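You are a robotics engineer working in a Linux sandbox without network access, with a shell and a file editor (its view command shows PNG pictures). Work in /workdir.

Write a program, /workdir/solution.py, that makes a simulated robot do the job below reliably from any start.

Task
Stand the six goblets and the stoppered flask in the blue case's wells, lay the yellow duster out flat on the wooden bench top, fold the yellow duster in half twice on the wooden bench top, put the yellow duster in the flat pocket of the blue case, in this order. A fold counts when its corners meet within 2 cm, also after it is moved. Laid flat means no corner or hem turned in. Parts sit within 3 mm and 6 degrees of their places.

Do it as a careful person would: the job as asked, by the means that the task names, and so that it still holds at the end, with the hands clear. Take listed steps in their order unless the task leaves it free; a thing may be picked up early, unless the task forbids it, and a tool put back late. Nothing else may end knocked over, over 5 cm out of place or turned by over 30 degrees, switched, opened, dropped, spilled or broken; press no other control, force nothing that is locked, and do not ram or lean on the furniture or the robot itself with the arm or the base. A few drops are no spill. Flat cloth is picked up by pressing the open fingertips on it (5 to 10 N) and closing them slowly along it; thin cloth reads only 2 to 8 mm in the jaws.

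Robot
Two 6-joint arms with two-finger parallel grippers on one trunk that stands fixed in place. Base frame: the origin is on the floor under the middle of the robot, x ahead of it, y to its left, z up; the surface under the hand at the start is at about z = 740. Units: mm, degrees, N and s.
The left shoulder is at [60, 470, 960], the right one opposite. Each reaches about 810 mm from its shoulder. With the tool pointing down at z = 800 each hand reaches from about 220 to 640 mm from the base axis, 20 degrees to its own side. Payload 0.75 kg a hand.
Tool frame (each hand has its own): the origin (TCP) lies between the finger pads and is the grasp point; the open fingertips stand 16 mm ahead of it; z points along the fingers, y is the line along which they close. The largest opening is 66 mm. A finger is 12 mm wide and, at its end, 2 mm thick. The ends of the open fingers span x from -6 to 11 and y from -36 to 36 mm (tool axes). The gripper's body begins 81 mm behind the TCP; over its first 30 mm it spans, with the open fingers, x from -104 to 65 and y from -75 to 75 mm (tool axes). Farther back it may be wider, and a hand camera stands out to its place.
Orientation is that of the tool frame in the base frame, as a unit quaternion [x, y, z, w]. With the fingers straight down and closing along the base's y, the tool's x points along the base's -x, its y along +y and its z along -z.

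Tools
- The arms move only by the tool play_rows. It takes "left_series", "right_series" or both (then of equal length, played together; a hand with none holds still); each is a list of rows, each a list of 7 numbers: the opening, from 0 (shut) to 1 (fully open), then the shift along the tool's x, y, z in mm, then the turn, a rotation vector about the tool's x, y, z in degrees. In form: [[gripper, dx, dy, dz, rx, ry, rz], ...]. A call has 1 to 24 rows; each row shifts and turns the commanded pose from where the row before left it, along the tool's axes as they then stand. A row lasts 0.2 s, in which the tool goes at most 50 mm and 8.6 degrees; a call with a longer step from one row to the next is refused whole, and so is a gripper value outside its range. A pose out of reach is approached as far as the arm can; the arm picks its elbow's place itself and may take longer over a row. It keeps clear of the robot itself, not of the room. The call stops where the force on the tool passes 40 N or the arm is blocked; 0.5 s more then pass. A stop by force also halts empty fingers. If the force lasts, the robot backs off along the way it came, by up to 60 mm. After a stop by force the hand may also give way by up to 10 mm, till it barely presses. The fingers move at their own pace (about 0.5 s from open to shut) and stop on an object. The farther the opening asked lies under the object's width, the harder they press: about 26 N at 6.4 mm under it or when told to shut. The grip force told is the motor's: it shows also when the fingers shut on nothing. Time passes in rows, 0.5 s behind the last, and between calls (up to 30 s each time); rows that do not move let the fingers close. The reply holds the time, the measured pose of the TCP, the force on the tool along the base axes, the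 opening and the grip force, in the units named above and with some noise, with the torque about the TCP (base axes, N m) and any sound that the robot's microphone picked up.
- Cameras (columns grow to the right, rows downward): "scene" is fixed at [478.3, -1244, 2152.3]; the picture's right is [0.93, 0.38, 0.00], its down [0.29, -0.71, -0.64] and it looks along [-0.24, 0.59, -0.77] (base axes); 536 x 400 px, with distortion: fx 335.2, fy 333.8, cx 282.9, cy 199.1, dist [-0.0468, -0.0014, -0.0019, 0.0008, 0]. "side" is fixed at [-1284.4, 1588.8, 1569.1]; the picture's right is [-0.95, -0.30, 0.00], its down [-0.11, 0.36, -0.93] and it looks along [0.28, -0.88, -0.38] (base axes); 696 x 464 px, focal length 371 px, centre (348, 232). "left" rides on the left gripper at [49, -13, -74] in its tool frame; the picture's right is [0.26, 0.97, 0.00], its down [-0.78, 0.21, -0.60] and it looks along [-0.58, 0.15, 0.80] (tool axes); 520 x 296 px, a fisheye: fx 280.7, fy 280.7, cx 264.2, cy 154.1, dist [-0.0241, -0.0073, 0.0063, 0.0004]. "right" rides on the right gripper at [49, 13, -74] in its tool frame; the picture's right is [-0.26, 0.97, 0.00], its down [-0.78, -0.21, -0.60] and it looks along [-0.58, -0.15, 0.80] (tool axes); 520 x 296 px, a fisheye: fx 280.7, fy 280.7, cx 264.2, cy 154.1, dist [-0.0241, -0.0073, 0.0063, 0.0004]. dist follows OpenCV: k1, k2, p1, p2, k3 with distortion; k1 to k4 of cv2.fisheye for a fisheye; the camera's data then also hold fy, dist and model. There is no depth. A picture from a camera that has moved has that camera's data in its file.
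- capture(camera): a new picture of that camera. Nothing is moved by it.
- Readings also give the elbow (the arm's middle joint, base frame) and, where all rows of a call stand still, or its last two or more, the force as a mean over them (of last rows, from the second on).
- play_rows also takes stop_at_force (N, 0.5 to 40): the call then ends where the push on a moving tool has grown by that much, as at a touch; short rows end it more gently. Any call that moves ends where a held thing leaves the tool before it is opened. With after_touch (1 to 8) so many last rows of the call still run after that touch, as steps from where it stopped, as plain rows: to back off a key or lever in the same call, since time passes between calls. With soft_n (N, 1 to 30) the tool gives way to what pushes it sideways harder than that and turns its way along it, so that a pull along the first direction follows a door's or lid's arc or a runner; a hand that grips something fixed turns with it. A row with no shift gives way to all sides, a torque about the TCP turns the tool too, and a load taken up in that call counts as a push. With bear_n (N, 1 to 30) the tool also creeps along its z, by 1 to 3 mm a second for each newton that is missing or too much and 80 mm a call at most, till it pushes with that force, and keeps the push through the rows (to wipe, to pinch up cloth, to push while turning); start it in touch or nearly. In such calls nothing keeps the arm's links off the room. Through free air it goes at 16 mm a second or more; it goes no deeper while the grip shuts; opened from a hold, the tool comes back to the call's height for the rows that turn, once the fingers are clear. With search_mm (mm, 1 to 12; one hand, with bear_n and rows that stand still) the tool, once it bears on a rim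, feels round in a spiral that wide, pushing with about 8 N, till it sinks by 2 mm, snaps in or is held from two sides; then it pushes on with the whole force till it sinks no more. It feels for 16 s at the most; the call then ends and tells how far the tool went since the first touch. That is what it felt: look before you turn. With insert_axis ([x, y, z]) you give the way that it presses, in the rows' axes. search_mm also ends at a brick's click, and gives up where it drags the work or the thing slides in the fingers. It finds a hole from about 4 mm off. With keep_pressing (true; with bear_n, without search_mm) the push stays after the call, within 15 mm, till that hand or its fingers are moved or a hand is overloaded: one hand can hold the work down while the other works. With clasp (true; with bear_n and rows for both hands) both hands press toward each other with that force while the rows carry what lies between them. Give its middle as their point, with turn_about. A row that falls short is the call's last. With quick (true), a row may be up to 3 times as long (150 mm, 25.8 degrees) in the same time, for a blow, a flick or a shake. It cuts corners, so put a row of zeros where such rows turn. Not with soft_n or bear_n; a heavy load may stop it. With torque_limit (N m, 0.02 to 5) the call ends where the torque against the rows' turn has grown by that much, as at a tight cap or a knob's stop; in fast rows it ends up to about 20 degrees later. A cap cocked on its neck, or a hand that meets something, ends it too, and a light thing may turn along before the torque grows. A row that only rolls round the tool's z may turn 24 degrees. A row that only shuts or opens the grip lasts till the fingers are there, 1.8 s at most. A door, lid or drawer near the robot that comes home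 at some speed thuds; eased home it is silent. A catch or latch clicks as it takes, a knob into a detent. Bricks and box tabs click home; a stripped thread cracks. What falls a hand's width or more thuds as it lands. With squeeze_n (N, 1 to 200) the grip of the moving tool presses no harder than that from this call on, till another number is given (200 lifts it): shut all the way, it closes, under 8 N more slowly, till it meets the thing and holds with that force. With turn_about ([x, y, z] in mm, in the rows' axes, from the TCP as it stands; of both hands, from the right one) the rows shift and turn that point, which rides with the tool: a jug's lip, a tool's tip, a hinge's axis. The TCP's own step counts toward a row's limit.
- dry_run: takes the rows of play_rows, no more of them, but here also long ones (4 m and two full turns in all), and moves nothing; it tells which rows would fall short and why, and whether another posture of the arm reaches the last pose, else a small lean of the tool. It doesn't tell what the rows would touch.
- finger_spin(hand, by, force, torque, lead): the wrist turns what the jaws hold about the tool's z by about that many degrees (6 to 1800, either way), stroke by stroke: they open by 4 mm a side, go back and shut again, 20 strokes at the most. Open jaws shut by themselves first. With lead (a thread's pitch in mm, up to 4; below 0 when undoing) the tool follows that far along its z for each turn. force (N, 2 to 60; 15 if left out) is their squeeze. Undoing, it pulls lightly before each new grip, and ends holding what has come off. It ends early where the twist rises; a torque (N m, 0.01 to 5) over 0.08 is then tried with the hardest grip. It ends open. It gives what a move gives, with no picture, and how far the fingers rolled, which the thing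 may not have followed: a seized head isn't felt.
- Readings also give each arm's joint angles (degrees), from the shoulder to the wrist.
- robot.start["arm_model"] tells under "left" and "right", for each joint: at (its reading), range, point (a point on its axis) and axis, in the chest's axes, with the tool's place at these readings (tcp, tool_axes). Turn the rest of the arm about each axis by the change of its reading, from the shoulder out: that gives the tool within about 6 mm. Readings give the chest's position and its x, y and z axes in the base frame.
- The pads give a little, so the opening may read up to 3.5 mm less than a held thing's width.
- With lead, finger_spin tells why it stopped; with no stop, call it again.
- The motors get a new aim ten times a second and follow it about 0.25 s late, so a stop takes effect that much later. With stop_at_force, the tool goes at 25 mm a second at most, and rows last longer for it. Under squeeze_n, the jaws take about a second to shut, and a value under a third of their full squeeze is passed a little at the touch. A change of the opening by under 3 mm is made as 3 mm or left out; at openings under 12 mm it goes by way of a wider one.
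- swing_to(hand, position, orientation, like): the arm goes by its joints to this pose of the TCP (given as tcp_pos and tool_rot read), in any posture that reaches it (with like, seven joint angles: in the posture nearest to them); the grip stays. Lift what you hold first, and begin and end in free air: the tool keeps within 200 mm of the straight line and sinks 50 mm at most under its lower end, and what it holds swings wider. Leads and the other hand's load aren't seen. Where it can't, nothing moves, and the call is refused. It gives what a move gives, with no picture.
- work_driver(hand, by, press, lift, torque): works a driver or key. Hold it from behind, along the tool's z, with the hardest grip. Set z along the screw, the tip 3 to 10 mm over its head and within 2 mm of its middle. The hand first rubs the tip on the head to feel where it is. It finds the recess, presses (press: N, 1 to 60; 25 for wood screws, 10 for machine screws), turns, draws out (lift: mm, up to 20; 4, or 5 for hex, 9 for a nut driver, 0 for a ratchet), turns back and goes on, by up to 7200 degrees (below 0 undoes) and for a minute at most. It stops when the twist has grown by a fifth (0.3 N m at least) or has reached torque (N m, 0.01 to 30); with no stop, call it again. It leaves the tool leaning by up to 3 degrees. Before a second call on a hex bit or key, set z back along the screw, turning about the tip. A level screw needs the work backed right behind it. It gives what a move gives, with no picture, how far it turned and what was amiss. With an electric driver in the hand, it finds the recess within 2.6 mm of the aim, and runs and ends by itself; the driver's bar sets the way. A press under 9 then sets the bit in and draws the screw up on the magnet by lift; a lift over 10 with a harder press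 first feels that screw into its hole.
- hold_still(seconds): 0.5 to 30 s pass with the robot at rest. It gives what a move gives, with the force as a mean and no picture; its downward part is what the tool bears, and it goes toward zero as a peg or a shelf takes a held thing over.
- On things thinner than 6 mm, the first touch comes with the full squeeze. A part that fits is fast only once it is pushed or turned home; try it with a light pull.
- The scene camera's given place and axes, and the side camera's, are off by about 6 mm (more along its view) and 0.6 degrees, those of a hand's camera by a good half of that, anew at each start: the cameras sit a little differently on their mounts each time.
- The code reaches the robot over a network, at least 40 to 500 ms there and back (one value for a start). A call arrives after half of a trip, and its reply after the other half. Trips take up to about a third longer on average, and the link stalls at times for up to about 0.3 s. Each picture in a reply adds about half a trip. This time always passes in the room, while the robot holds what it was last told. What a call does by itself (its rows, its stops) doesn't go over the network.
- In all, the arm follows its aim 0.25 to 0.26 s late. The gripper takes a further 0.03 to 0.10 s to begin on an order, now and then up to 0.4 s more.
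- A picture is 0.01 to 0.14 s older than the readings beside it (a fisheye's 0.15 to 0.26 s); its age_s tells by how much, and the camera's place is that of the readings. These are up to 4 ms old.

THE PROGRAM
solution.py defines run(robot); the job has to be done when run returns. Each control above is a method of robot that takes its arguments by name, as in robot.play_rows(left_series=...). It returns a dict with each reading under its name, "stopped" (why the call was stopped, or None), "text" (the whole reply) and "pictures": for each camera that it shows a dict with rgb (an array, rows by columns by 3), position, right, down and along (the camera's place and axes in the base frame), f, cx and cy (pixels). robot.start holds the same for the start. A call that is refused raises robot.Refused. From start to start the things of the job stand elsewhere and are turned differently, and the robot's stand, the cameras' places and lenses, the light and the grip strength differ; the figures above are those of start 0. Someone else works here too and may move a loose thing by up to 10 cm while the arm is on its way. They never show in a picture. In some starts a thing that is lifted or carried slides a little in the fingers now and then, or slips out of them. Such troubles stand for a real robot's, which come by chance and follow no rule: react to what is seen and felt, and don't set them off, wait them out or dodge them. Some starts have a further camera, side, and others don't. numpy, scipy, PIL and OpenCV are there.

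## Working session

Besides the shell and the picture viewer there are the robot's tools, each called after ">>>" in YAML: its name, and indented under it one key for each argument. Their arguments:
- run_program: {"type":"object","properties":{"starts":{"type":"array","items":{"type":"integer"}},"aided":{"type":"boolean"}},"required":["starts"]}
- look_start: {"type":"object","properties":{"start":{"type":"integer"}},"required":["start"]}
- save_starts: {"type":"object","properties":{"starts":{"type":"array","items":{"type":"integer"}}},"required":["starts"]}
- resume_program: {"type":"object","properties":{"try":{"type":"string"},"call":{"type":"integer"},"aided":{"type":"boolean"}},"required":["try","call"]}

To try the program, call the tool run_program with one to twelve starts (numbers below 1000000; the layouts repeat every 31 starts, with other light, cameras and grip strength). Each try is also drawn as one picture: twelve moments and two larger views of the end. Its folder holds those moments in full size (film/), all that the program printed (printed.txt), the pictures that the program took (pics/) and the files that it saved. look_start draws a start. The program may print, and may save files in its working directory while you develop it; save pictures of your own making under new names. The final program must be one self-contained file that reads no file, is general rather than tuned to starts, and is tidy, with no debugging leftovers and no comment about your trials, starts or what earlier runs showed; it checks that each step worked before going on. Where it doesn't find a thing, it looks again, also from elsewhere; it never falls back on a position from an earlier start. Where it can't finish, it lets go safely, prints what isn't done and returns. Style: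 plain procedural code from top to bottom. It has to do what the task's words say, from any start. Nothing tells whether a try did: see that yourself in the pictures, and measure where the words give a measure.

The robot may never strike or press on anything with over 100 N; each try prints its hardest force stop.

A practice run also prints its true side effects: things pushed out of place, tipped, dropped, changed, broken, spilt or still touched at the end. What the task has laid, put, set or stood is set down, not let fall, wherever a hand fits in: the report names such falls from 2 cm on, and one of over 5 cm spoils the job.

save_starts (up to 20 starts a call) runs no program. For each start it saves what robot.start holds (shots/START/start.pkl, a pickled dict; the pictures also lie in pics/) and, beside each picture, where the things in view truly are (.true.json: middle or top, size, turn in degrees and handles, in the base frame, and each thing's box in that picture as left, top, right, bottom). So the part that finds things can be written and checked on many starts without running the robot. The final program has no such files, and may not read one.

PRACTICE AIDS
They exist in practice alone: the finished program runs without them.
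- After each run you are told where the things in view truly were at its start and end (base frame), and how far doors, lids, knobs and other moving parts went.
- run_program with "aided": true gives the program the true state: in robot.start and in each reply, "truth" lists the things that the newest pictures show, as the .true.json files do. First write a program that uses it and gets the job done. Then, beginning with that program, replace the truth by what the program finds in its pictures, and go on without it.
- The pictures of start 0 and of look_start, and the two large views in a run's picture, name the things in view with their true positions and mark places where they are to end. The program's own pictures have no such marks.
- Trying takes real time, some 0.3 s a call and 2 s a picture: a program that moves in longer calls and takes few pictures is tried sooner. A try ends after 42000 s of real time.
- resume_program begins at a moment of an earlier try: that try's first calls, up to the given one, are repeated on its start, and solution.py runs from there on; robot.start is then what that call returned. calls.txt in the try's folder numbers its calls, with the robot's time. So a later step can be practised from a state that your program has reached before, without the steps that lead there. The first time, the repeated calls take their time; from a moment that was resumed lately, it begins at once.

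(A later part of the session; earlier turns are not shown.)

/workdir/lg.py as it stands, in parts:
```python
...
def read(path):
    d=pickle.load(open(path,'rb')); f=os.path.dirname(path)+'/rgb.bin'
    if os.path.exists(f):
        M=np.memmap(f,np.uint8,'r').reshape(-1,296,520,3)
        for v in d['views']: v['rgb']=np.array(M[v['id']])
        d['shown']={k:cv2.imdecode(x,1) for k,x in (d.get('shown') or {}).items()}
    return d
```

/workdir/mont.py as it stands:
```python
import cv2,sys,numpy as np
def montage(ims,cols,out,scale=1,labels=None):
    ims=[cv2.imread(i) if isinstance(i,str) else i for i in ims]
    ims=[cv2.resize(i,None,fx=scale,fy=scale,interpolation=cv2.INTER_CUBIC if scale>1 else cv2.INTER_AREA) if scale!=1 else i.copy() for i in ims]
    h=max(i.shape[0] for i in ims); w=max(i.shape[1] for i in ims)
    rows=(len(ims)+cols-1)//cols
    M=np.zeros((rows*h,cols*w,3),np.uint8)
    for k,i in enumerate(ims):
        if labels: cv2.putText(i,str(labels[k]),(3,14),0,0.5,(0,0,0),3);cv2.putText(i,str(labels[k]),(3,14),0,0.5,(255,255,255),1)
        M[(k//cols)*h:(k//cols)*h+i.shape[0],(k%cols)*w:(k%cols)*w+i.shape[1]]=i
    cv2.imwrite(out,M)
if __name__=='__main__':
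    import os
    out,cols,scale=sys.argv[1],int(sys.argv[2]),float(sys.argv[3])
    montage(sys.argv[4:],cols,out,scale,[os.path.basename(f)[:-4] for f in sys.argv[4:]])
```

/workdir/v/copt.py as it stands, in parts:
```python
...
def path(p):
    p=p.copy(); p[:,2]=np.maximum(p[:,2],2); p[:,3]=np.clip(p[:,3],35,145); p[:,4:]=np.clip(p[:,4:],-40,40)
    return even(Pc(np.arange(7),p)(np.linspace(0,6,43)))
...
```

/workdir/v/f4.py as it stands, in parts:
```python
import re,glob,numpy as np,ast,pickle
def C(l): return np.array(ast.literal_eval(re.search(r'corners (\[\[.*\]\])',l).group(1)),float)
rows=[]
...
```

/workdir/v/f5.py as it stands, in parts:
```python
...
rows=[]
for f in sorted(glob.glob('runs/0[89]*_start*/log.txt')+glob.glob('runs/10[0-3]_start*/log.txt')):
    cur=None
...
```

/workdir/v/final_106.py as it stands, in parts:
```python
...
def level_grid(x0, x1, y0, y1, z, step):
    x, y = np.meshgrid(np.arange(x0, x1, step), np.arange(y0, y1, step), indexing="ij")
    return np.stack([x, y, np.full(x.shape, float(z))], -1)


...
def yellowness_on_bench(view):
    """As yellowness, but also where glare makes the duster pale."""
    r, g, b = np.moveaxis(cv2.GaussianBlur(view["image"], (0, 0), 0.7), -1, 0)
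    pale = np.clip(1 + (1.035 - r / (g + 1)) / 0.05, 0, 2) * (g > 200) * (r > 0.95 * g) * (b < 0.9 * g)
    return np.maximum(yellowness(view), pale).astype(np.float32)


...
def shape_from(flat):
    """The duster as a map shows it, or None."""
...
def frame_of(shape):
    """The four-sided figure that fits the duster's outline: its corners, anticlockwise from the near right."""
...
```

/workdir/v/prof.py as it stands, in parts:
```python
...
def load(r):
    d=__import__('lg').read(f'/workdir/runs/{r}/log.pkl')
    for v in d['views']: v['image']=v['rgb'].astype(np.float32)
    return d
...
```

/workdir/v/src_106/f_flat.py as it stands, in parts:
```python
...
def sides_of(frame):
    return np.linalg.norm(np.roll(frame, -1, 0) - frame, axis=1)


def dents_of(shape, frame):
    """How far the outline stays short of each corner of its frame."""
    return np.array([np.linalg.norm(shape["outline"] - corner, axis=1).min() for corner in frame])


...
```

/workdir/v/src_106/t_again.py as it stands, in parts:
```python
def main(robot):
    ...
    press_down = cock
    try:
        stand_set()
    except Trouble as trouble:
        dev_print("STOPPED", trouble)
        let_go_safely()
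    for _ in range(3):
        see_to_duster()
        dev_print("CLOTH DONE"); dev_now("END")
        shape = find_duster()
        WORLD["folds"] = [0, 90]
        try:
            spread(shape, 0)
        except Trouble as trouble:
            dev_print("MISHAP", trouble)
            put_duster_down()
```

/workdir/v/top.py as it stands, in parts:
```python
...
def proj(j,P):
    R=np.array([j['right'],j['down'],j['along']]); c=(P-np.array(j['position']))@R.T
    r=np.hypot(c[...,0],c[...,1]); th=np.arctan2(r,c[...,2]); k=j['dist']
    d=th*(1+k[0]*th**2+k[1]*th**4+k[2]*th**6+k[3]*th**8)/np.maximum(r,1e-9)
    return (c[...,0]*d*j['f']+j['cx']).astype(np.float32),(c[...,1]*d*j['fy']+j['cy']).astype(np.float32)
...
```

>>> run_program:
  starts: [224,225,226,227,228,229,230,231,232,233]

```text
start 224: the program ran to its end; ended at 1008 s after 523 calls; force stops 0; side effects: none; picture: runs/106_start224/film.png
truly, at the start (base frame, mm): small goblet middle [320.0, -225.0, 782.0], turned -90.0 degrees; small goblet middle [300.0, -315.0, 782.0], turned 123.0 degrees; small goblet middle [395.0, -257.0, 782.0], turned 174.0 degrees; small goblet middle [390.0, -310.0, 782.0], turned -90.0 degrees; small goblet middle [377.0, -401.0, 756.0], turned -178.0 degrees; small goblet middle [478.0, -341.0, 782.0], turned -76.0 degrees; engraved flask middle [555.0, -225.0, 805.0], turned -90.0 degrees; flask stopper middle [514.0, -292.0, 771.0], turned -81.0 degrees; yellow duster middle [554.0, 333.0, 758.0], its own corners [[448.0, 322.0, 741.0], [501.0, 378.0, 746.0], [657.0, 340.0, 741.0], [588.0, 249.0, 741.0]], 26% lying open; wooden bench top top [630.0, 60.0, 740.0], turned 90.0 degrees; flat pocket of the blue case top [384.0, -67.0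, 756.0], turned 90.0 degrees; goblet set board middle [445.0, -160.0, 753.0], turned -90.0 degrees; blue presentation case middle [445.0, -67.0, 767.0], turned -90.0 degrees
truly, at the end (base frame, mm): small goblet middle [557.0, -144.0, 798.0], turned -102.0 degrees; small goblet middle [499.0, -96.0, 798.0], turned 158.0 degrees; small goblet middle [558.0, 0.0, 798.0], turned 126.0 degrees; small goblet middle [500.0, -48.0, 798.0], turned -55.0 degrees; small goblet middle [499.0, -145.0, 798.0], turned 49.0 degrees; small goblet middle [500.0, 0.0, 798.0], turned -90.0 degrees; engraved flask middle [558.0, -72.0, 821.0], turned -74.0 degrees; flask stopper middle [558.0, -72.0, 882.0], turned -34.0 degrees; yellow duster middle [380.0, -63.0, 760.0], its own corners [[450.0, -14.0, 763.0], [454.0, -11.0, 758.0], [456.0, -9.0, 759.0], [454.0, -10.0, 762.0]], 26% lying open; wooden bench top top [630.0, 60.0, 740.0], turned 90.0 degrees; flat pocket of the blue case top [379.0, -71.0, 756.0], turned 90.0 degrees; goblet set board middle [445.0, -160.0, 753.0], turned -90.0 degrees
  424 s: The goblets and the stoppered flask stand in their wells.
  429 s: The duster covers 24 % of its size and is taken up.
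  699 s: A diagonal of the duster was 14 mm short and has been pulled out.
  707 s: The duster lies flat.
 1004 s: The job is done.

start 225: the program ran to its end; ended at 1073 s after 547 calls; force stops 0; side effects: none; picture: runs/106_start225/film.png
truly, at the start (base frame, mm): small goblet middle [339.0, -281.0, 782.0], turned -104.0 degrees; small goblet middle [439.0, -267.0, 782.0], turned 98.0 degrees; small goblet middle [390.0, -225.0, 782.0], turned -90.0 degrees; small goblet middle [380.0, -353.0, 782.0], turned 66.0 degrees; small goblet middle [535.0, -351.0, 782.0], turned 87.0 degrees; small goblet middle [459.0, -333.0, 782.0], turned -135.0 degrees; engraved flask middle [583.0, -266.0, 805.0], turned -72.0 degrees; flask stopper middle [513.0, -280.0, 771.0], turned -83.0 degrees; yellow duster middle [564.0, 307.0, 757.0], its own corners [[491.0, 228.0, 741.0], [487.0, 311.0, 756.0], [638.0, 367.0, 741.0], [567.0, 219.0, 742.0]], 30% lying open; wooden bench top top [630.0, 60.0, 740.0], turned 90.0 degrees; flat pocket of the blue case top [385.0, -67.0, 756.0], turned 90.0 degrees; goblet set board middle [445.0, -160.0, 753.0], turned -90.0 degrees; blue presentation case middle [445.0, -67.0, 767.0], turned -90.0 degrees
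truly, at the end (base frame, mm): small goblet middle [501.0, -96.0, 798.0], turned -68.0 degrees; small goblet middle [502.0, 1.0, 798.0], turned 73.0 degrees; small goblet middle [560.0, 0.0, 798.0], turned 15.0 degrees; small goblet middle [501.0, -144.0, 798.0], turned 162.0 degrees; small goblet middle [501.0, -47.0, 798.0], turned 135.0 degrees; small goblet middle [559.0, -144.0, 798.0], turned -123.0 degrees; engraved flask middle [559.0, -73.0, 821.0], turned -62.0 degrees; flask stopper middle [558.0, -74.0, 883.0], turned -39.0 degrees; yellow duster middle [392.0, -61.0, 764.0], its own corners [[455.0, 2.0, 758.0], [451.0, 1.0, 757.0], [451.0, -5.0, 761.0], [455.0, -4.0, 759.0]], 22% lying open; wooden bench top top [630.0, 60.0, 740.0], turned 90.0 degrees; flat pocket of the blue case top [380.0, -71.0, 756.0], turned 90.0 degrees; goblet set board middle [445.0, -160.0, 753.0], turned -90.0 degrees
  420 s: The goblets and the stoppered flask stand in their wells.
  431 s: The duster covers 30 % of its size and is taken up.
  757 s: A diagonal of the duster was 8 mm short and has been pulled out.
  775 s: The duster lies flat.
 1069 s: The job is done.

start 226: the program ran to its end; ended at 1060 s after 580 calls; force stops 0; side effects: none; picture: runs/106_start226/film.png
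truly, at the start (base frame, mm): small goblet middle [324.0, -156.0, 782.0], turned 138.0 degrees; small goblet middle [320.0, -260.0, 782.0], turned -90.0 degrees; small goblet middle [405.0, -156.0, 782.0], turned -37.0 degrees; small goblet middle [401.0, -240.0, 782.0], turned -93.0 degrees; small goblet middle [475.0, -166.0, 782.0], turned 5.0 degrees; small goblet middle [460.0, -260.0, 782.0], turned -90.0 degrees; engraved flask middle [555.0, -175.0, 805.0], turned -90.0 degrees; flask stopper middle [559.0, -229.0, 771.0], turned 105.0 degrees; yellow duster middle [578.0, 420.0, 755.0], its own corners [[518.0, 353.0, 741.0], [495.0, 412.0, 768.0], [646.0, 511.0, 741.0], [613.0, 342.0, 752.0]], 28% lying open; wooden bench top top [630.0, 110.0, 740.0], turned 90.0 degrees; flat pocket of the blue case top [385.0, -17.0, 756.0], turned 90.0 degrees; goblet set board middle [445.0, -110.0, 753.0], turned -90.0 degrees; blue presentation case middle [445.0, -17.0, 767.0], turned -90.0 degrees
truly, at the end (base frame, mm): small goblet middle [502.0, -90.0, 798.0], turned 115.0 degrees; small goblet middle [502.0, -43.0, 798.0], turned -113.0 degrees; small goblet middle [561.0, 53.0, 798.0], turned 82.0 degrees; small goblet middle [559.0, -91.0, 798.0], turned -130.0 degrees; small goblet middle [503.0, 54.0, 798.0], turned -20.0 degrees; small goblet middle [502.0, 5.0, 798.0], turned -18.0 degrees; engraved flask middle [561.0, -20.0, 821.0], turned -89.0 degrees; flask stopper middle [560.0, -20.0, 882.0], turned 57.0 degrees; yellow duster middle [391.0, -12.0, 765.0], its own corners [[452.0, 44.0, 761.0], [449.0, 49.0, 759.0], [452.0, 51.0, 760.0], [455.0, 45.0, 760.0]], 21% lying open; wooden bench top top [630.0, 110.0, 740.0], turned 90.0 degrees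; flat pocket of the blue case top [382.0, -18.0, 756.0], turned 90.0 degrees; goblet set board middle [445.0, -110.0, 753.0], turned -90.0 degrees
  375 s: The goblets and the stoppered flask stand in their wells.
  382 s: The duster covers 27 % of its size and is taken up.
  668 s: A diagonal of the duster was 17 mm short and has been pulled out.
  688 s: The duster lies flat.
  747 s: The duster is begun again: the duster does not lie as it should.
  776 s: The duster lies flat.
 1056 s: The job is done.

start 227: the program ran to its end; ended at 931 s after 458 calls; force stops 0; side effects: none; picture: runs/106_start227/film.png
truly, at the start (base frame, mm): small goblet middle [320.0, -225.0, 782.0], turned -90.0 degrees; small goblet middle [447.0, -221.0, 782.0], turned 29.0 degrees; small goblet middle [394.0, -347.0, 782.0], turned 39.0 degrees; small goblet middle [350.0, -282.0, 782.0], turned -166.0 degrees; small goblet middle [458.0, -311.0, 782.0], turned 89.0 degrees; small goblet middle [585.0, -356.0, 782.0], turned 30.0 degrees; engraved flask middle [550.0, -210.0, 805.0], turned 12.0 degrees; flask stopper middle [343.0, -353.0, 771.0], turned 18.0 degrees; yellow duster middle [537.0, 264.0, 760.0], its own corners [[469.0, 244.0, 741.0], [479.0, 316.0, 743.0], [641.0, 262.0, 741.0], [564.0, 185.0, 741.0]], 22% lying open; wooden bench top top [630.0, 60.0, 740.0], turned 90.0 degrees; flat pocket of the blue case top [385.0, -67.0, 756.0], turned 90.0 degrees; goblet set board middle [445.0, -160.0, 753.0], turned -90.0 degrees; blue presentation case middle [445.0, -67.0, 767.0], turned -90.0 degrees
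truly, at the end (base frame, mm): small goblet middle [503.0, -92.0, 798.0], turned -90.0 degrees; small goblet middle [560.0, 4.0, 798.0], turned -31.0 degrees; small goblet middle [560.0, -139.0, 798.0], turned 51.0 degrees; small goblet middle [502.0, -141.0, 798.0], turned 159.0 degrees; small goblet middle [502.0, -44.0, 798.0], turned 125.0 degrees; small goblet middle [501.0, 4.0, 798.0], turned 65.0 degrees; engraved flask middle [560.0, -68.0, 821.0], turned 23.0 degrees; flask stopper middle [560.0, -69.0, 882.0], turned -42.0 degrees; yellow duster middle [388.0, -61.0, 764.0], its own corners [[450.0, 4.0, 758.0], [449.0, 0.0, 757.0], [449.0, -1.0, 764.0], [453.0, 1.0, 759.0]], 22% lying open; wooden bench top top [630.0, 60.0, 740.0], turned 90.0 degrees; flat pocket of the blue case top [381.0, -69.0, 756.0], turned 90.0 degrees; goblet set board middle [445.0, -160.0, 753.0], turned -90.0 degrees
  377 s: The goblets and the stoppered flask stand in their wells.
  388 s: The duster covers 22 % of its size and is taken up.
  640 s: The duster lies flat.
  927 s: The job is done.

start 228: the program ran to its end; ended at 1900 s after 1008 calls; force stops 0; side effects: none; picture: runs/106_start228/film.png
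truly, at the start (base frame, mm): small goblet middle [369.0, -166.0, 782.0], turned 38.0 degrees; small goblet middle [308.0, -244.0, 782.0], turned -18.0 degrees; small goblet middle [430.0, -171.0, 782.0], turned -21.0 degrees; small goblet middle [376.0, -237.0, 782.0], turned -35.0 degrees; small goblet middle [446.0, -283.0, 782.0], turned 16.0 degrees; small goblet middle [453.0, -224.0, 782.0], turned -4.0 degrees; engraved flask middle [535.0, -197.0, 805.0], turned 179.0 degrees; flask stopper middle [560.0, -303.0, 771.0], turned 22.0 degrees; yellow duster middle [557.0, 317.0, 754.0], its own corners [[506.0, 251.0, 741.0], [473.0, 311.0, 758.0], [634.0, 384.0, 741.0], [582.0, 237.0, 741.0]], 27% lying open; wooden bench top top [630.0, 110.0, 740.0], turned 90.0 degrees; flat pocket of the blue case top [385.0, -17.0, 756.0], turned 90.0 degrees; goblet set board middle [445.0, -110.0, 753.0], turned -90.0 degrees; blue presentation case middle [445.0, -17.0, 767.0], turned -90.0 degrees
truly, at the end (base frame, mm): small goblet middle [560.0, -91.0, 798.0], turned 25.0 degrees; small goblet middle [501.0, -90.0, 798.0], turned 55.0 degrees; small goblet middle [503.0, 54.0, 798.0], turned 51.0 degrees; small goblet middle [502.0, -42.0, 798.0], turned -11.0 degrees; small goblet middle [502.0, 5.0, 798.0], turned 100.0 degrees; small goblet middle [561.0, 53.0, 798.0], turned 116.0 degrees; engraved flask middle [560.0, -20.0, 821.0], turned -167.0 degrees; flask stopper middle [560.0, -20.0, 883.0], turned -150.0 degrees; yellow duster middle [380.0, -4.0, 760.0], its own corners [[455.0, 47.0, 758.0], [452.0, 45.0, 757.0], [455.0, 47.0, 761.0], [457.0, 46.0, 759.0]], 26% lying open; wooden bench top top [630.0, 110.0, 740.0], turned 90.0 degrees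; flat pocket of the blue case top [382.0, -18.0, 756.0], turned 90.0 degrees; goblet set board middle [445.0, -110.0, 753.0], turned -90.0 degrees
truly, parts that move: brown carton left bottom flap turns from 90 (shut) to 0 (open) degrees: 0 at the start, 0 to 0 on the way, 0 at the end
  440 s: The goblets and the stoppered flask stand in their wells.
  458 s: The duster covers 27 % of its size and is taken up.
 1194 s: The duster covers 98 % of its size and is taken up.
 1613 s: The duster lies flat.
 1896 s: The job is done.

start 229: the program ran to its end; ended at 6429 s after 3074 calls; force stops 0; side effects: none; picture: runs/106_start229/film.png
truly, at the start (base frame, mm): small goblet middle [320.0, -225.0, 782.0], turned -90.0 degrees; small goblet middle [314.0, -284.0, 782.0], turned -177.0 degrees; small goblet middle [374.0, -218.0, 782.0], turned 35.0 degrees; small goblet middle [392.0, -348.0, 782.0], turned 82.0 degrees; small goblet middle [484.0, -228.0, 782.0], turned -36.0 degrees; small goblet middle [466.0, -341.0, 782.0], turned -54.0 degrees; engraved flask middle [555.0, -225.0, 805.0], turned -90.0 degrees; yellow duster middle [558.0, 341.0, 758.0], its own corners [[478.0, 286.0, 741.0], [483.0, 362.0, 757.0], [650.0, 388.0, 741.0], [559.0, 255.0, 746.0]], 25% lying open; wooden bench top top [630.0, 60.0, 740.0], turned 90.0 degrees; flat pocket of the blue case top [385.0, -67.0, 756.0], turned 90.0 degrees; goblet set board middle [445.0, -160.0, 753.0], turned -90.0 degrees; blue presentation case middle [445.0, -67.0, 767.0], turned -90.0 degrees
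truly, at the end (base frame, mm): small goblet middle [562.0, -139.0, 798.0], turned -90.0 degrees; small goblet middle [504.0, -43.0, 798.0], turned 159.0 degrees; small goblet middle [503.0, 4.0, 798.0], turned 96.0 degrees; small goblet middle [504.0, -140.0, 798.0], turned 70.0 degrees; small goblet middle [562.0, 5.0, 798.0], turned 36.0 degrees; small goblet middle [504.0, -91.0, 798.0], turned -86.0 degrees; engraved flask middle [562.0, -68.0, 821.0], turned -78.0 degrees; flask stopper middle [562.0, -68.0, 884.0], turned -29.0 degrees; yellow duster middle [380.0, -58.0, 764.0], its own corners [[452.0, -6.0, 765.0], [448.0, -12.0, 769.0], [443.0, -9.0, 767.0], [454.0, -13.0, 759.0]], 24% lying open; wooden bench top top [630.0, 60.0, 740.0], turned 90.0 degrees; flat pocket of the blue case top [383.0, -68.0, 756.0], turned 90.0 degrees; goblet set board middle [445.0, -160.0, 753.0], turned -90.0 degrees
truly, parts that move: brown carton front bottom flap turns from 90 (shut) to 0 (open) degrees: 0 at the start, 0 to 0 on the way, 0 at the end; brown carton left bottom flap turns from 90 (shut) to 0 (open) degrees: 0 at the start, 0 to 0 on the way, 0 at the end
  425 s: The goblets and the stoppered flask stand in their wells.
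  433 s: The duster covers 25 % of its size and is taken up.
  861 s: A diagonal of the duster was 16 mm short and has been pulled out.
  891 s: The duster lies flat.
  994 s: The duster is begun again: the corners do not meet after the first fold.
 1008 s: The duster covers 50 % of its size and is taken up.
 1568 s: The duster is begun again: no two neighbouring corners were found.
 1594 s: The duster covers 25 % of its size and is taken up.
 2200 s: A diagonal of the duster was 11 mm short and has been pulled out.
 2209 s: The duster lies flat.
 2504 s: The duster is begun again: it does not lie neatly in the pocket.
 2524 s: The duster covers 22 % of its size and is taken up.
 3144 s: The duster covers 99 % of its size and is taken up.
 3762 s: The duster covers 99 % of its size and is taken up.
 4297 s: The duster covers 99 % of its size and is taken up.
 4788 s: The duster covers 99 % of its size and is taken up.
 4960 s: The duster covers 60 % of its size and is taken up.
 5522 s: The duster is begun again: the duster does not lie as it should.
 5662 s: A diagonal of the duster was 10 mm short and has been pulled out.
 5793 s: The duster lies flat.
 5852 s: The duster is begun again: a pinch missed.
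 6074 s: A diagonal of the duster was 8 mm short and has been pulled out.
 6148 s: The duster lies flat.
 6425 s: The job is done.

start 230: the program ran to its end; ended at 1662 s after 829 calls; force stops 0; side effects: none; picture: runs/106_start230/film.png
truly, at the start (base frame, mm): small goblet middle [320.0, -275.0, 782.0], turned -90.0 degrees; small goblet middle [332.0, -334.0, 782.0], turned 93.0 degrees; small goblet middle [374.0, -265.0, 782.0], turned 100.0 degrees; small goblet middle [420.0, -341.0, 782.0], turned -163.0 degrees; small goblet middle [504.0, -295.0, 782.0], turned 19.0 degrees; small goblet middle [504.0, -361.0, 782.0], turned 125.0 degrees; engraved flask middle [586.0, -266.0, 805.0], turned 74.0 degrees; flask stopper middle [386.0, -401.0, 771.0], turned -123.0 degrees; yellow duster middle [555.0, 273.0, 757.0], its own corners [[448.0, 268.0, 741.0], [501.0, 313.0, 769.0], [649.0, 287.0, 741.0], [554.0, 189.0, 741.0]], 25% lying open; wooden bench top top [630.0, 10.0, 740.0], turned 90.0 degrees; flat pocket of the blue case top [385.0, -117.0, 756.0], turned 90.0 degrees; blue presentation case middle [445.0, -117.0, 767.0], turned -90.0 degrees; goblet set board middle [445.0, -210.0, 753.0], turned -90.0 degrees
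truly, at the end (base frame, mm): small goblet middle [504.0, -144.0, 798.0], turned -78.0 degrees; small goblet middle [503.0, -191.0, 798.0], turned 69.0 degrees; small goblet middle [503.0, -95.0, 798.0], turned 124.0 degrees; small goblet middle [560.0, -192.0, 798.0], turned -153.0 degrees; small goblet middle [560.0, -48.0, 798.0], turned -5.0 degrees; small goblet middle [504.0, -47.0, 798.0], turned 146.0 degrees; engraved flask middle [561.0, -120.0, 821.0], turned 51.0 degrees; flask stopper middle [561.0, -120.0, 882.0], turned -158.0 degrees; yellow duster middle [378.0, -111.0, 762.0], its own corners [[444.0, -63.0, 758.0], [458.0, -56.0, 758.0], [462.0, -68.0, 760.0], [436.0, -48.0, 759.0]], 27% lying open; wooden bench top top [630.0, 10.0, 740.0], turned 90.0 degrees; flat pocket of the blue case top [382.0, -119.0, 756.0], turned 90.0 degrees; goblet set board middle [445.0, -210.0, 753.0], turned -90.0 degrees; blue presentation case middle [443.0, -119.0, 767.0], turned -90.0 degrees
  411 s: The goblets and the stoppered flask stand in their wells.
  418 s: The duster covers 24 % of its size and is taken up.
  710 s: A diagonal of the duster was 16 mm short and has been pulled out.
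  755 s: The duster lies flat.
  951 s: The duster is begun again: the corners do not meet after the second fold.
  962 s: The duster covers 27 % of its size and is taken up.
 1209 s: The duster lies flat.
 1265 s: The duster is begun again: its halves came out unequal.
 1293 s: The duster lies flat.
 1353 s: The duster is begun again: its halves came out unequal.
 1385 s: The duster lies flat.
 1658 s: The job is done.

start 231: the program ran to its end; ended at 1525 s after 718 calls; force stops 0; side effects: none; picture: runs/106_start231/film.png
truly, at the start (base frame, mm): small goblet middle [320.0, -225.0, 782.0], turned -90.0 degrees; small goblet middle [308.0, -347.0, 782.0], turned -51.0 degrees; small goblet middle [453.0, -279.0, 782.0], turned -154.0 degrees; small goblet middle [379.0, -278.0, 782.0], turned 48.0 degrees; small goblet middle [460.0, -225.0, 782.0], turned -90.0 degrees; small goblet middle [492.0, -338.0, 782.0], turned 10.0 degrees; engraved flask middle [555.0, -225.0, 805.0], turned -90.0 degrees; flask stopper middle [620.0, -396.0, 751.0], turned -135.0 degrees; yellow duster middle [581.0, 344.0, 757.0], its own corners [[504.0, 335.0, 741.0], [515.0, 412.0, 741.0], [668.0, 326.0, 741.0], [557.0, 255.0, 741.0]], 27% lying open; wooden bench top top [630.0, 60.0, 740.0], turned 90.0 degrees; flat pocket of the blue case top [384.0, -67.0, 756.0], turned 90.0 degrees; goblet set board middle [445.0, -160.0, 753.0], turned -90.0 degrees; blue presentation case middle [445.0, -67.0, 767.0], turned -90.0 degrees
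truly, at the end (base frame, mm): small goblet middle [504.0, -92.0, 798.0], turned -78.0 degrees; small goblet middle [505.0, -140.0, 798.0], turned -75.0 degrees; small goblet middle [506.0, 4.0, 798.0], turned -95.0 degrees; small goblet middle [562.0, -140.0, 798.0], turned 48.0 degrees; small goblet middle [563.0, 4.0, 798.0], turned -139.0 degrees; small goblet middle [505.0, -44.0, 798.0], turned 46.0 degrees; engraved flask middle [563.0, -69.0, 821.0], turned -76.0 degrees; flask stopper middle [563.0, -69.0, 882.0], turned 90.0 degrees; yellow duster middle [381.0, -61.0, 761.0], its own corners [[456.0, -2.0, 760.0], [450.0, -4.0, 760.0], [445.0, -2.0, 765.0], [454.0, -4.0, 758.0]], 26% lying open; wooden bench top top [630.0, 60.0, 740.0], turned 90.0 degrees; flat pocket of the blue case top [384.0, -67.0, 756.0], turned 90.0 degrees; goblet set board middle [445.0, -160.0, 753.0], turned -90.0 degrees
  470 s: The goblets and the stoppered flask stand in their wells.
  477 s: The duster covers 27 % of its size and is taken up.
  893 s: The duster covers 53 % of its size and is taken up.
 1210 s: The duster lies flat.
 1520 s: The job is done.

start 232: the program ran to its end; ended at 1626 s after 839 calls; force stops 0; side effects: none; picture: runs/106_start232/film.png
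truly, at the start (base frame, mm): small goblet middle [320.0, -225.0, 782.0], turned -90.0 degrees; small goblet middle [307.0, -334.0, 782.0], turned 110.0 degrees; small goblet middle [385.0, -349.0, 782.0], turned -12.0 degrees; small goblet middle [390.0, -290.0, 782.0], turned 108.0 degrees; small goblet middle [460.0, -225.0, 782.0], turned -90.0 degrees; small goblet middle [491.0, -297.0, 782.0], turned -100.0 degrees; engraved flask middle [570.0, -255.0, 805.0], turned -171.0 degrees; flask stopper middle [411.0, -242.0, 771.0], turned -89.0 degrees; yellow duster middle [502.0, 283.0, 756.0], its own corners [[404.0, 268.0, 741.0], [422.0, 329.0, 762.0], [608.0, 297.0, 741.0], [502.0, 189.0, 745.0]], 30% lying open; wooden bench top top [630.0, 60.0, 740.0], turned 90.0 degrees; flat pocket of the blue case top [385.0, -67.0, 756.0], turned 90.0 degrees; goblet set board middle [445.0, -160.0, 753.0], turned -90.0 degrees; blue presentation case middle [445.0, -67.0, 767.0], turned -90.0 degrees
truly, at the end (base frame, mm): small goblet middle [502.0, -93.0, 798.0], turned -67.0 degrees; small goblet middle [501.0, -141.0, 798.0], turned 159.0 degrees; small goblet middle [559.0, -141.0, 798.0], turned 0.0 degrees; small goblet middle [502.0, -44.0, 798.0], turned 177.0 degrees; small goblet middle [561.0, 2.0, 798.0], turned -139.0 degrees; small goblet middle [503.0, 3.0, 798.0], turned -116.0 degrees; engraved flask middle [560.0, -69.0, 821.0], turned 169.0 degrees; flask stopper middle [560.0, -69.0, 882.0], turned -135.0 degrees; yellow duster middle [382.0, -55.0, 761.0], its own corners [[446.0, 7.0, 758.0], [441.0, 7.0, 757.0], [458.0, -6.0, 761.0], [456.0, 4.0, 758.0]], 25% lying open; wooden bench top top [630.0, 60.0, 740.0], turned 90.0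 degrees; flat pocket of the blue case top [381.0, -68.0, 756.0], turned 89.0 degrees; goblet set board middle [445.0, -160.0, 753.0], turned -90.0 degrees
  375 s: The goblets and the stoppered flask stand in their wells.
  384 s: The duster covers 28 % of its size and is taken up.
  959 s: The duster is begun again: no two neighbouring corners were found.
  984 s: The duster covers 21 % of its size and is taken up.
 1335 s: The duster lies flat.
 1623 s: The job is done.

start 233: the program ran to its end; ended at 2554 s after 1244 calls; force stops 0; side effects: none; picture: runs/106_start233/film.png
truly, at the start (base frame, mm): small goblet middle [444.0, -322.0, 782.0], turned 34.0 degrees; small goblet middle [391.0, -229.0, 782.0], turned -171.0 degrees; small goblet middle [375.0, -328.0, 782.0], turned 80.0 degrees; small goblet middle [320.0, -256.0, 782.0], turned -79.0 degrees; small goblet middle [518.0, -271.0, 782.0], turned 134.0 degrees; small goblet middle [511.0, -342.0, 782.0], turned -73.0 degrees; engraved flask middle [589.0, -266.0, 805.0], turned 70.0 degrees; yellow duster middle [492.0, 280.0, 758.0], its own corners [[404.0, 207.0, 741.0], [416.0, 283.0, 751.0], [588.0, 340.0, 741.0], [541.0, 210.0, 741.0]], 26% lying open; wooden bench top top [630.0, 60.0, 740.0], turned 90.0 degrees; flat pocket of the blue case top [385.0, -67.0, 756.0], turned 90.0 degrees; blue presentation case middle [445.0, -67.0, 767.0], turned -90.0 degrees
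truly, at the end (base frame, mm): small goblet middle [562.0, -138.0, 798.0], turned 46.0 degrees; small goblet middle [504.0, 5.0, 798.0], turned -111.0 degrees; small goblet middle [505.0, -90.0, 798.0], turned 128.0 degrees; small goblet middle [505.0, -138.0, 798.0], turned -8.0 degrees; small goblet middle [563.0, 6.0, 798.0], turned -130.0 degrees; small goblet middle [505.0, -43.0, 798.0], turned -24.0 degrees; engraved flask middle [563.0, -67.0, 821.0], turned 81.0 degrees; flask stopper middle [562.0, -67.0, 883.0], turned 26.0 degrees; yellow duster middle [382.0, -61.0, 761.0], its own corners [[442.0, 2.0, 764.0], [455.0, -16.0, 759.0], [453.0, 1.0, 761.0], [456.0, 2.0, 758.0]], 26% lying open; wooden bench top top [630.0, 60.0, 740.0], turned 90.0 degrees; flat pocket of the blue case top [384.0, -66.0, 756.0], turned 90.0 degrees; goblet set board middle [445.0, -160.0, 753.0], turned -90.0 degrees
truly, parts that move: brown carton front bottom flap turns from 90 (shut) to 0 (open) degrees: 0 at the start, 0 to 0 on the way, 0 at the end; brown carton left bottom flap turns from 90 (shut) to 0 (open) degrees: 0 at the start, 0 to 0 on the way, 0 at the end; brown carton left wall turns from 90 (shut) to 0 (open) degrees: 2 at the start, 2 to 2 on the way, 2 at the end
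  352 s: The goblets and the stoppered flask stand in their wells.
  360 s: The duster covers 27 % of its size and is taken up.
  706 s: A diagonal of the duster was 10 mm short and has been pulled out.
  750 s: The duster lies flat.
  822 s: The duster is begun again: its halves came out unequal.
  892 s: The duster lies flat.
  972 s: The duster is begun again: its halves came out unequal.
 1023 s: The duster lies flat.
 1120 s: The duster is begun again: its halves came out unequal.
 1148 s: The duster lies flat.
 1342 s: The duster is begun again: a corner has flopped over in the second fold.
 1358 s: The duster covers 26 % of its size and is taken up.
 1807 s: A diagonal of the duster was 10 mm short and has been pulled out.
 1879 s: The duster lies flat.
 1951 s: The duster is begun again: its halves came out unequal.
 2054 s: The duster lies flat.
 2133 s: The duster is begun again: its halves came out unequal.
 2145 s: The duster lies flat.
 2227 s: The duster is begun again: its halves came out unequal.
 2272 s: The duster lies flat.
 2550 s: The job is done.
```

```bash
cd /workdir; ls -l --time-style=full-iso runs/106_start*/printed.txt | awk '{print $7,$9}' | sort; python3 v/top.py 105 106_start230:8,7,5,4,2,1 106_start232:8,7,5,4,2,1 106_start233:8,7,5,4,2,1 106_start224:8,7,5,4,2,1
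```

```text
05:55:30.372374759 runs/106_start227/printed.txt
05:57:52.869761363 runs/106_start224/printed.txt
05:58:50.617764124 runs/106_start226/printed.txt
06:00:30.069768879 runs/106_start225/printed.txt
06:20:44.745826948 runs/106_start230/printed.txt
06:21:54.241830270 runs/106_start231/printed.txt
06:25:13.321839787 runs/106_start228/printed.txt
06:27:50.777847315 runs/106_start232/printed.txt
06:45:24.973897712 runs/106_start233/printed.txt
09:03:48.390294667 runs/106_start229/printed.txt
```

View /workdir/v/o.png

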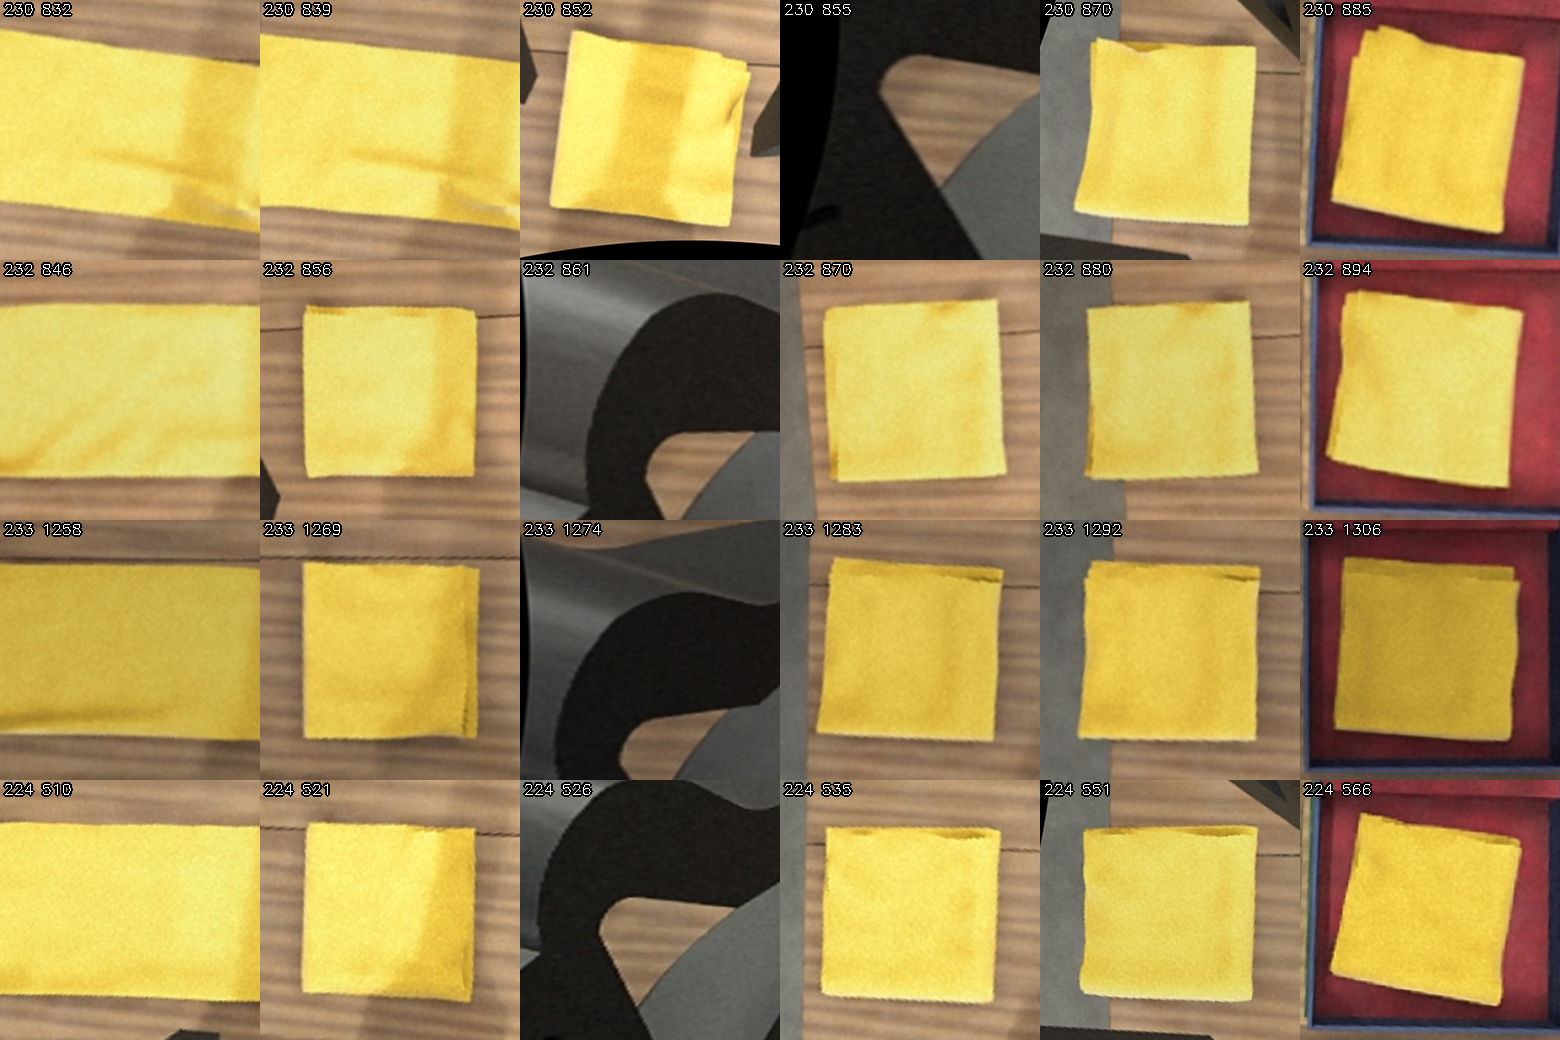

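```bash
cd /workdir && cat > v/pk.py <<'E'
import sys,glob,os,cv2,json,numpy as np,pickle,re,ast
sys.path.insert(0,'/workdir'); sys.path.insert(0,'/workdir/v')
import final_106 as S
from top import proj
truth={'106_start224':[[450,-14,763],[454,-11,758],[456,-9,759],[454,-10,762]],
'106_start225':[[455,2,758],[451,1,757],[451,-5,761],[455,-4,759]],
'106_start226':[[452,44,761],[449,49,759],[452,51,760],[455,45,760]],
'106_start227':[[450,4,758],[449,0,757],[449,-1,764],[453,1,759]],
'106_start228':[[455,47,758],[452,45,757],[455,47,761],[457,46,759]],
'106_start229':[[452,-6,765],[448,-12,769],[443,-9,767],[454,-13,759]],
'106_start230':[[444,-63,758],[458,-56,758],[462,-68,760],[436,-48,759]],
'106_start231':[[456,-2,760],[450,-4,760],[445,-2,765],[454,-4,758]],
'106_start232':[[446,7,758],[441,7,757],[458,-6,761],[456,4,758]],
'106_start233':[[442,2,764],[455,-16,759],[453,1,761],[456,2,758]]}
M={k:max(np.linalg.norm(np.subtract(a,b)) for a in c for b in c) for k,c in truth.items()}
M.update({'103_start212':28,'103_start214':22,'103_start215':20.1,'103_start218':38})
M.update({'103_start%d'%s:0 for s in (213,216,217,220,221,222,223)})
for f in sorted(glob.glob('runs/0[89]*_start*/log.txt')+glob.glob('runs/10[0-2]_start*/log.txt')):
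    t=open(f).read()
    if 'job is done' not in open(f[:-7]+'printed.txt').read() and 'CLOTH DONE' not in t: continue
    ls=[l for l in t.split('\n') if 'PACKED' in l and 'corners [[' in l]
    if ls:
        c=np.array(ast.literal_eval(re.search(r'corners (\[\[.*\]\])',ls[-1]).group(1)),float)
        truth[f.split('/')[1]]=c.tolist(); M[f.split('/')[1]]=max(np.linalg.norm(a-b) for a in c for b in c)
out=[]
for k,m in sorted(M.items(),key=lambda x:x[1]):
    fs=sorted(glob.glob(f'runs/{k}/pics/*_left.png'),key=lambda f:int(os.path.basename(f).split('_')[0]))
    if not fs: continue
    f=fs[-1]; im=cv2.imread(f)[...,::-1].astype(np.float32); j=json.load(open(f[:-3]+'json'))
    x,y=S.MAP_ORIGIN
    grid=S.level_grid(x,x+420,y,y+420,760,1.0); u,v=proj(j,grid)
    flat=np.zeros(S.MAP_SHAPE,np.float32); flat[:420,:420]=cv2.remap(S.yellowness_on_bench(dict(image=im)),u,v,cv2.INTER_LINEAR)
    sh=S.shape_from(flat)
    if sh is None or sh['area']<12000: continue
    fr=S.frame_of(sh); o=sh['outline']
    hull=cv2.convexHull(o.astype(np.float32))
    near=o[np.linalg.norm(o-fr[2],axis=1)<28]
    loc=cv2.convexHull(np.vstack([near,fr.mean(0)]).astype(np.float32))
    notch=max(cv2.pointPolygonTest(loc,tuple(map(float,p)),True) for p in near)
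    print(k[:3],k[9:].rjust(3),'m %2.0f'%m,'sides',S.sides_of(fr).round().astype(int),'dents',S.dents_of(sh,fr).round(1),'notch %.1f'%notch,'area',int(sh['area']))
    out.append((k,m,f,fr,truth.get(k)))
pickle.dump(out,open('v/pk.pkl','wb'))
E
time python3 v/pk.py; sed -n '/^def dents_of/,/^$/p' src/f_flat.py; sed -n '/^def full_square/,/^def iron/p' src/f_flat.py
```

```text
103 213 m  0 sides [138 131 123 139] dents [3.9 3.4 2.6 2.1] notch 0.4 area 17955
103 216 m  0 sides [127 141 118 133] dents [7.4 3.  1.  6.8] notch 0.4 area 17012
103 217 m  0 sides [139 131 130 139] dents [3.9 2.7 2.5 2.6] notch 0.8 area 18471
103 220 m  0 sides [138 133 115 139] dents [4.  2.2 1.4 3.3] notch 0.7 area 17456
103 221 m  0 sides [136 129 113 138] dents [7.7 1.8 1.2 2.7] notch 0.4 area 16686
103 222 m  0 sides [137 131 105 139] dents [9.1 5.3 3.  3.9] notch -0.0 area 16194
103 223 m  0 sides [139 135 134 142] dents [3.5 2.9 0.4 3.7] notch 0.6 area 19151
099 125 m  5 sides [146 137 135 144] dents [4.2 2.6 2.8 2. ] notch 0.5 area 19901
106 228 m  5 sides [138 129 129 140] dents [5.8 1.8 1.2 1.7] notch 0.4 area 18219
099 126 m  6 sides [142 137 103 140] dents [8.6 3.8 1.6 1.3] notch 0.6 area 16962
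102  72 m  6 sides [229  56 235  70] dents [1.6 2.3 1.  1.9] notch -0.0 area 14948
099 135 m  7 sides [111 132 104 139] dents [4.1 2.5 2.  1.7] notch 0.7 area 14781
106 226 m  7 sides [118 134 102 144] dents [8.  3.2 2.4 1.8] notch 0.9 area 15364
106 227 m  8 sides [115 138 125 142] dents [3.  2.2 4.6 5.5] notch 0.7 area 16970
106 225 m  9 sides [123 142 109 146] dents [5.8 5.2 2.3 0.7] notch 0.7 area 16795
094  84 m  9 sides [107 139 123 140] dents [6.3 3.4 4.4 5.4] notch 0.7 area 16315
099 139 m  9 sides [134 139 110 144] dents [6.3 4.3 1.5 1.5] notch 0.6 area 17417
106 224 m  9 sides [135 129 129 136] dents [1.  2.8 0.9 2.9] notch 0.8 area 17770
094  82 m  9 sides [132 136 128 145] dents [7.5 1.6 7.9 0.7] notch 0.4 area 18239
099 132 m  9 sides [131 143 109 150] dents [8.1 4.6 2.1 0.5] notch 0.8 area 17609
099 129 m  9 sides [132 136 101 142] dents [7.5 1.7 2.3 1.4] notch 0.7 area 16142
106 231 m 12 sides [141 136 138 143] dents [3.3 1.6 0.1 5. ] notch 0.6 area 19698
094  66 m 13 sides [131 134 122 146] dents [13.3  0.5  3.7  4.6] notch 0.4 area 17690
106 229 m 14 sides [144 136 110 139] dents [6.1 7.2 0.  0.7] notch 0.5 area 17488
094  75 m 14 sides [136 132 138 138] dents [4.1 0.6 0.6 3. ] notch 0.8 area 18835
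099 136 m 15 sides [134 135 126 139] dents [2.3 3.4 0.8 1.7] notch 0.8 area 18057
103 215 m 20 sides [129 130 132 144] dents [3.9 4.4 0.9 3.8] notch 0.6 area 17985
106 232 m 22 sides [146 138 141 145] dents [4.1 1.3 4.6 3.8] notch 0.5 area 20483
103 214 m 22 sides [114 151 129 141] dents [ 6.6  3.3 14.1  5.3] notch 2.3 area 17441
106 233 m 23 sides [139 141 138 143] dents [4.4 5.1 2.  1.9] notch 0.7 area 19875
094  80 m 25 sides [139 137 138 140] dents [4.4 2.7 5.1 6.8] notch 2.5 area 19293
103 212 m 28 sides [139 127 130 142] dents [3.8 0.8 1.7 3.5] notch 1.0 area 18328
106 230 m 33 sides [140 133 145 138] dents [2.5 0.5 8.2 2.9] notch 1.2 area 19479
103 218 m 38 sides [140 136 136 140] dents [2.3 5.3 1.8 3.8] notch 0.6 area 19336
def dents_of(shape, frame):
    """How far the outline stays short of each corner of its frame."""
    return np.array([np.linalg.norm(shape["outline"] - corner, axis=1).min() for corner in frame])

def full_square(shape):
    """The square of the duster's size that holds its outline and touches most of it: its middle and its axes."""
    points, fits = shape["outline"][::3], []
    for angle in range(90):
        axes = turn(2, angle)[:2, :2]
        local = points @ axes
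        for middle in product(*zip(local.min(0) + DUSTER / 2, local.max(0) - DUSTER / 2)):
            inside = DUSTER / 2 - np.abs(local - middle).max(1)
            fits.append((np.exp(-(inside / 3) ** 2).sum() - np.sum(inside < -8), axes @ middle, axes))
    return max(fits, key=lambda fit: fit[0])[1:]


def tuck_of(shape, count):
    """The middle of the duster's full square, the way from there to the largest part that is tucked under, its depth,
    and how far from the middle it ends."""
    middle, axes = full_square(shape)
    rim = box_round((0, 0), DUSTER) @ axes.T
    lack = np.array([max(-depth_in(shape, middle + point), 0) for point in rim])
    if lack.max() < 7:
        return middle, axes @ toward(90 * count + 45)[:2], 0, 0.68 * DUSTER
    part = (np.linalg.norm(rim - rim[lack.argmax()], axis=1) < 190) & (lack > 0.3 * lack.max())
    folds = shape["outline"][cdist(middle + rim[part], shape["outline"]).argmin(1)] - middle
    way = unit(lack[part] @ (rim[part] - folds))
    dev_print("lack", round(lack.max()), "at", rim[lack.argmax()].round(), "way", round(heading(way)), "ends", round(np.min((2 * folds - rim[part]) @ way)))  #DEV
    return middle, way, lack.max(), np.min((2 * folds - rim[part]) @ way)


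def scrape(shape, way, end):
    """Let what is turned in hang over the bench's near edge, and draw it back so that the edge unfolds it."""
    middle, axes = full_square(shape)
    home = np.array([BENCH_EDGE + 12 + np.max((shape["outline"] - middle) @ way), board_side() + 250])
    for _ in range(4):
        swivel = np.clip(wrapped(180 - heading(way)), -60, 60)
        if abs(swivel) < 20 and middle[0] < home[0] + 45:
            break
        slide(shape, home + (abs(swivel) > 59) * np.array([60, 0]) - middle, swivel)
        shape = survey(box_round(home, 340))
        if shape is None:
            return
        before, (middle, axes) = heading(axes[:, 0]), full_square(shape)
        way = turn(2, swivel + wrapped(4 * (heading(axes[:, 0]) - before - swivel)) / 4)[:2, :2] @ way
    reach, held = DUSTER / 2 * np.abs(way @ axes).sum(), max(end - 82, -100)
    out = reach - held - 28
    back = max(out - np.interp(reach, (0.55 * DUSTER, 0.7 * DUSTER), (30, 100)), 30)     # what then hangs cannot pull the rest down
    spot, edge = middle + held * way, np.array([BENCH_EDGE + 28, np.clip(middle[1], home[1] - 40, home[1] + 120)])
    dev_print("scrape out", round(out), "back", round(back), "held", round(held))  #DEV
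    if drag(spot, edge - spot, wrapped(180 - heading(way)), opening=44, back=back):
        dev_now("over the edge")  #DEV
        drag(edge + (back + held + reach / 2, 0), np.array([out - back + 30, 0]))


def iron(shape):
real	0m1.516s
user	0m1.326s
sys	0m0.124s
```

```bash
cd /workdir && cat > v/at.py <<'E'
import sys,glob,os,cv2,json,numpy as np
sys.path.insert(0,'/workdir'); sys.path.insert(0,'/workdir/v')
import final_106 as S
from mont import montage
ims=[];lab=[]
for a in sys.argv[1:]:
    run,ts=a.split(':')
    caps=[l.split() for l in open(f'runs/{run}/calls.txt') if 'capture' in l]
    fs=sorted([f for f in glob.glob(f'runs/{run}/pics/*.png') if not os.path.basename(f).startswith('000')],key=lambda f:int(os.path.basename(f).split('_')[0]))
    print(len(caps),len(fs))
    for t in ts.split(','):
        i=max(n for n,c in enumerate(caps) if float(c[1])<=float(t)+0.6)
        f=fs[i-len(caps)]; im=cv2.imread(f)
        m=(S.yellowness_on_bench(dict(image=im[...,::-1].astype(np.float32)))>1).astype(np.uint8)
        cv2.drawContours(im,cv2.findContours(m,cv2.RETR_EXTERNAL,cv2.CHAIN_APPROX_NONE)[0],-1,(255,0,0),1)
        ims.append(im); lab.append(run[-3:]+' '+t+' '+os.path.basename(f))
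montage(ims,3,'v/o2.png',1,lab)
E
python3 v/at.py 106_start229:3144,3762,4297,4788 106_start228:1194 103_start216:1095
```

```text
547 547
228 228
248 248
```

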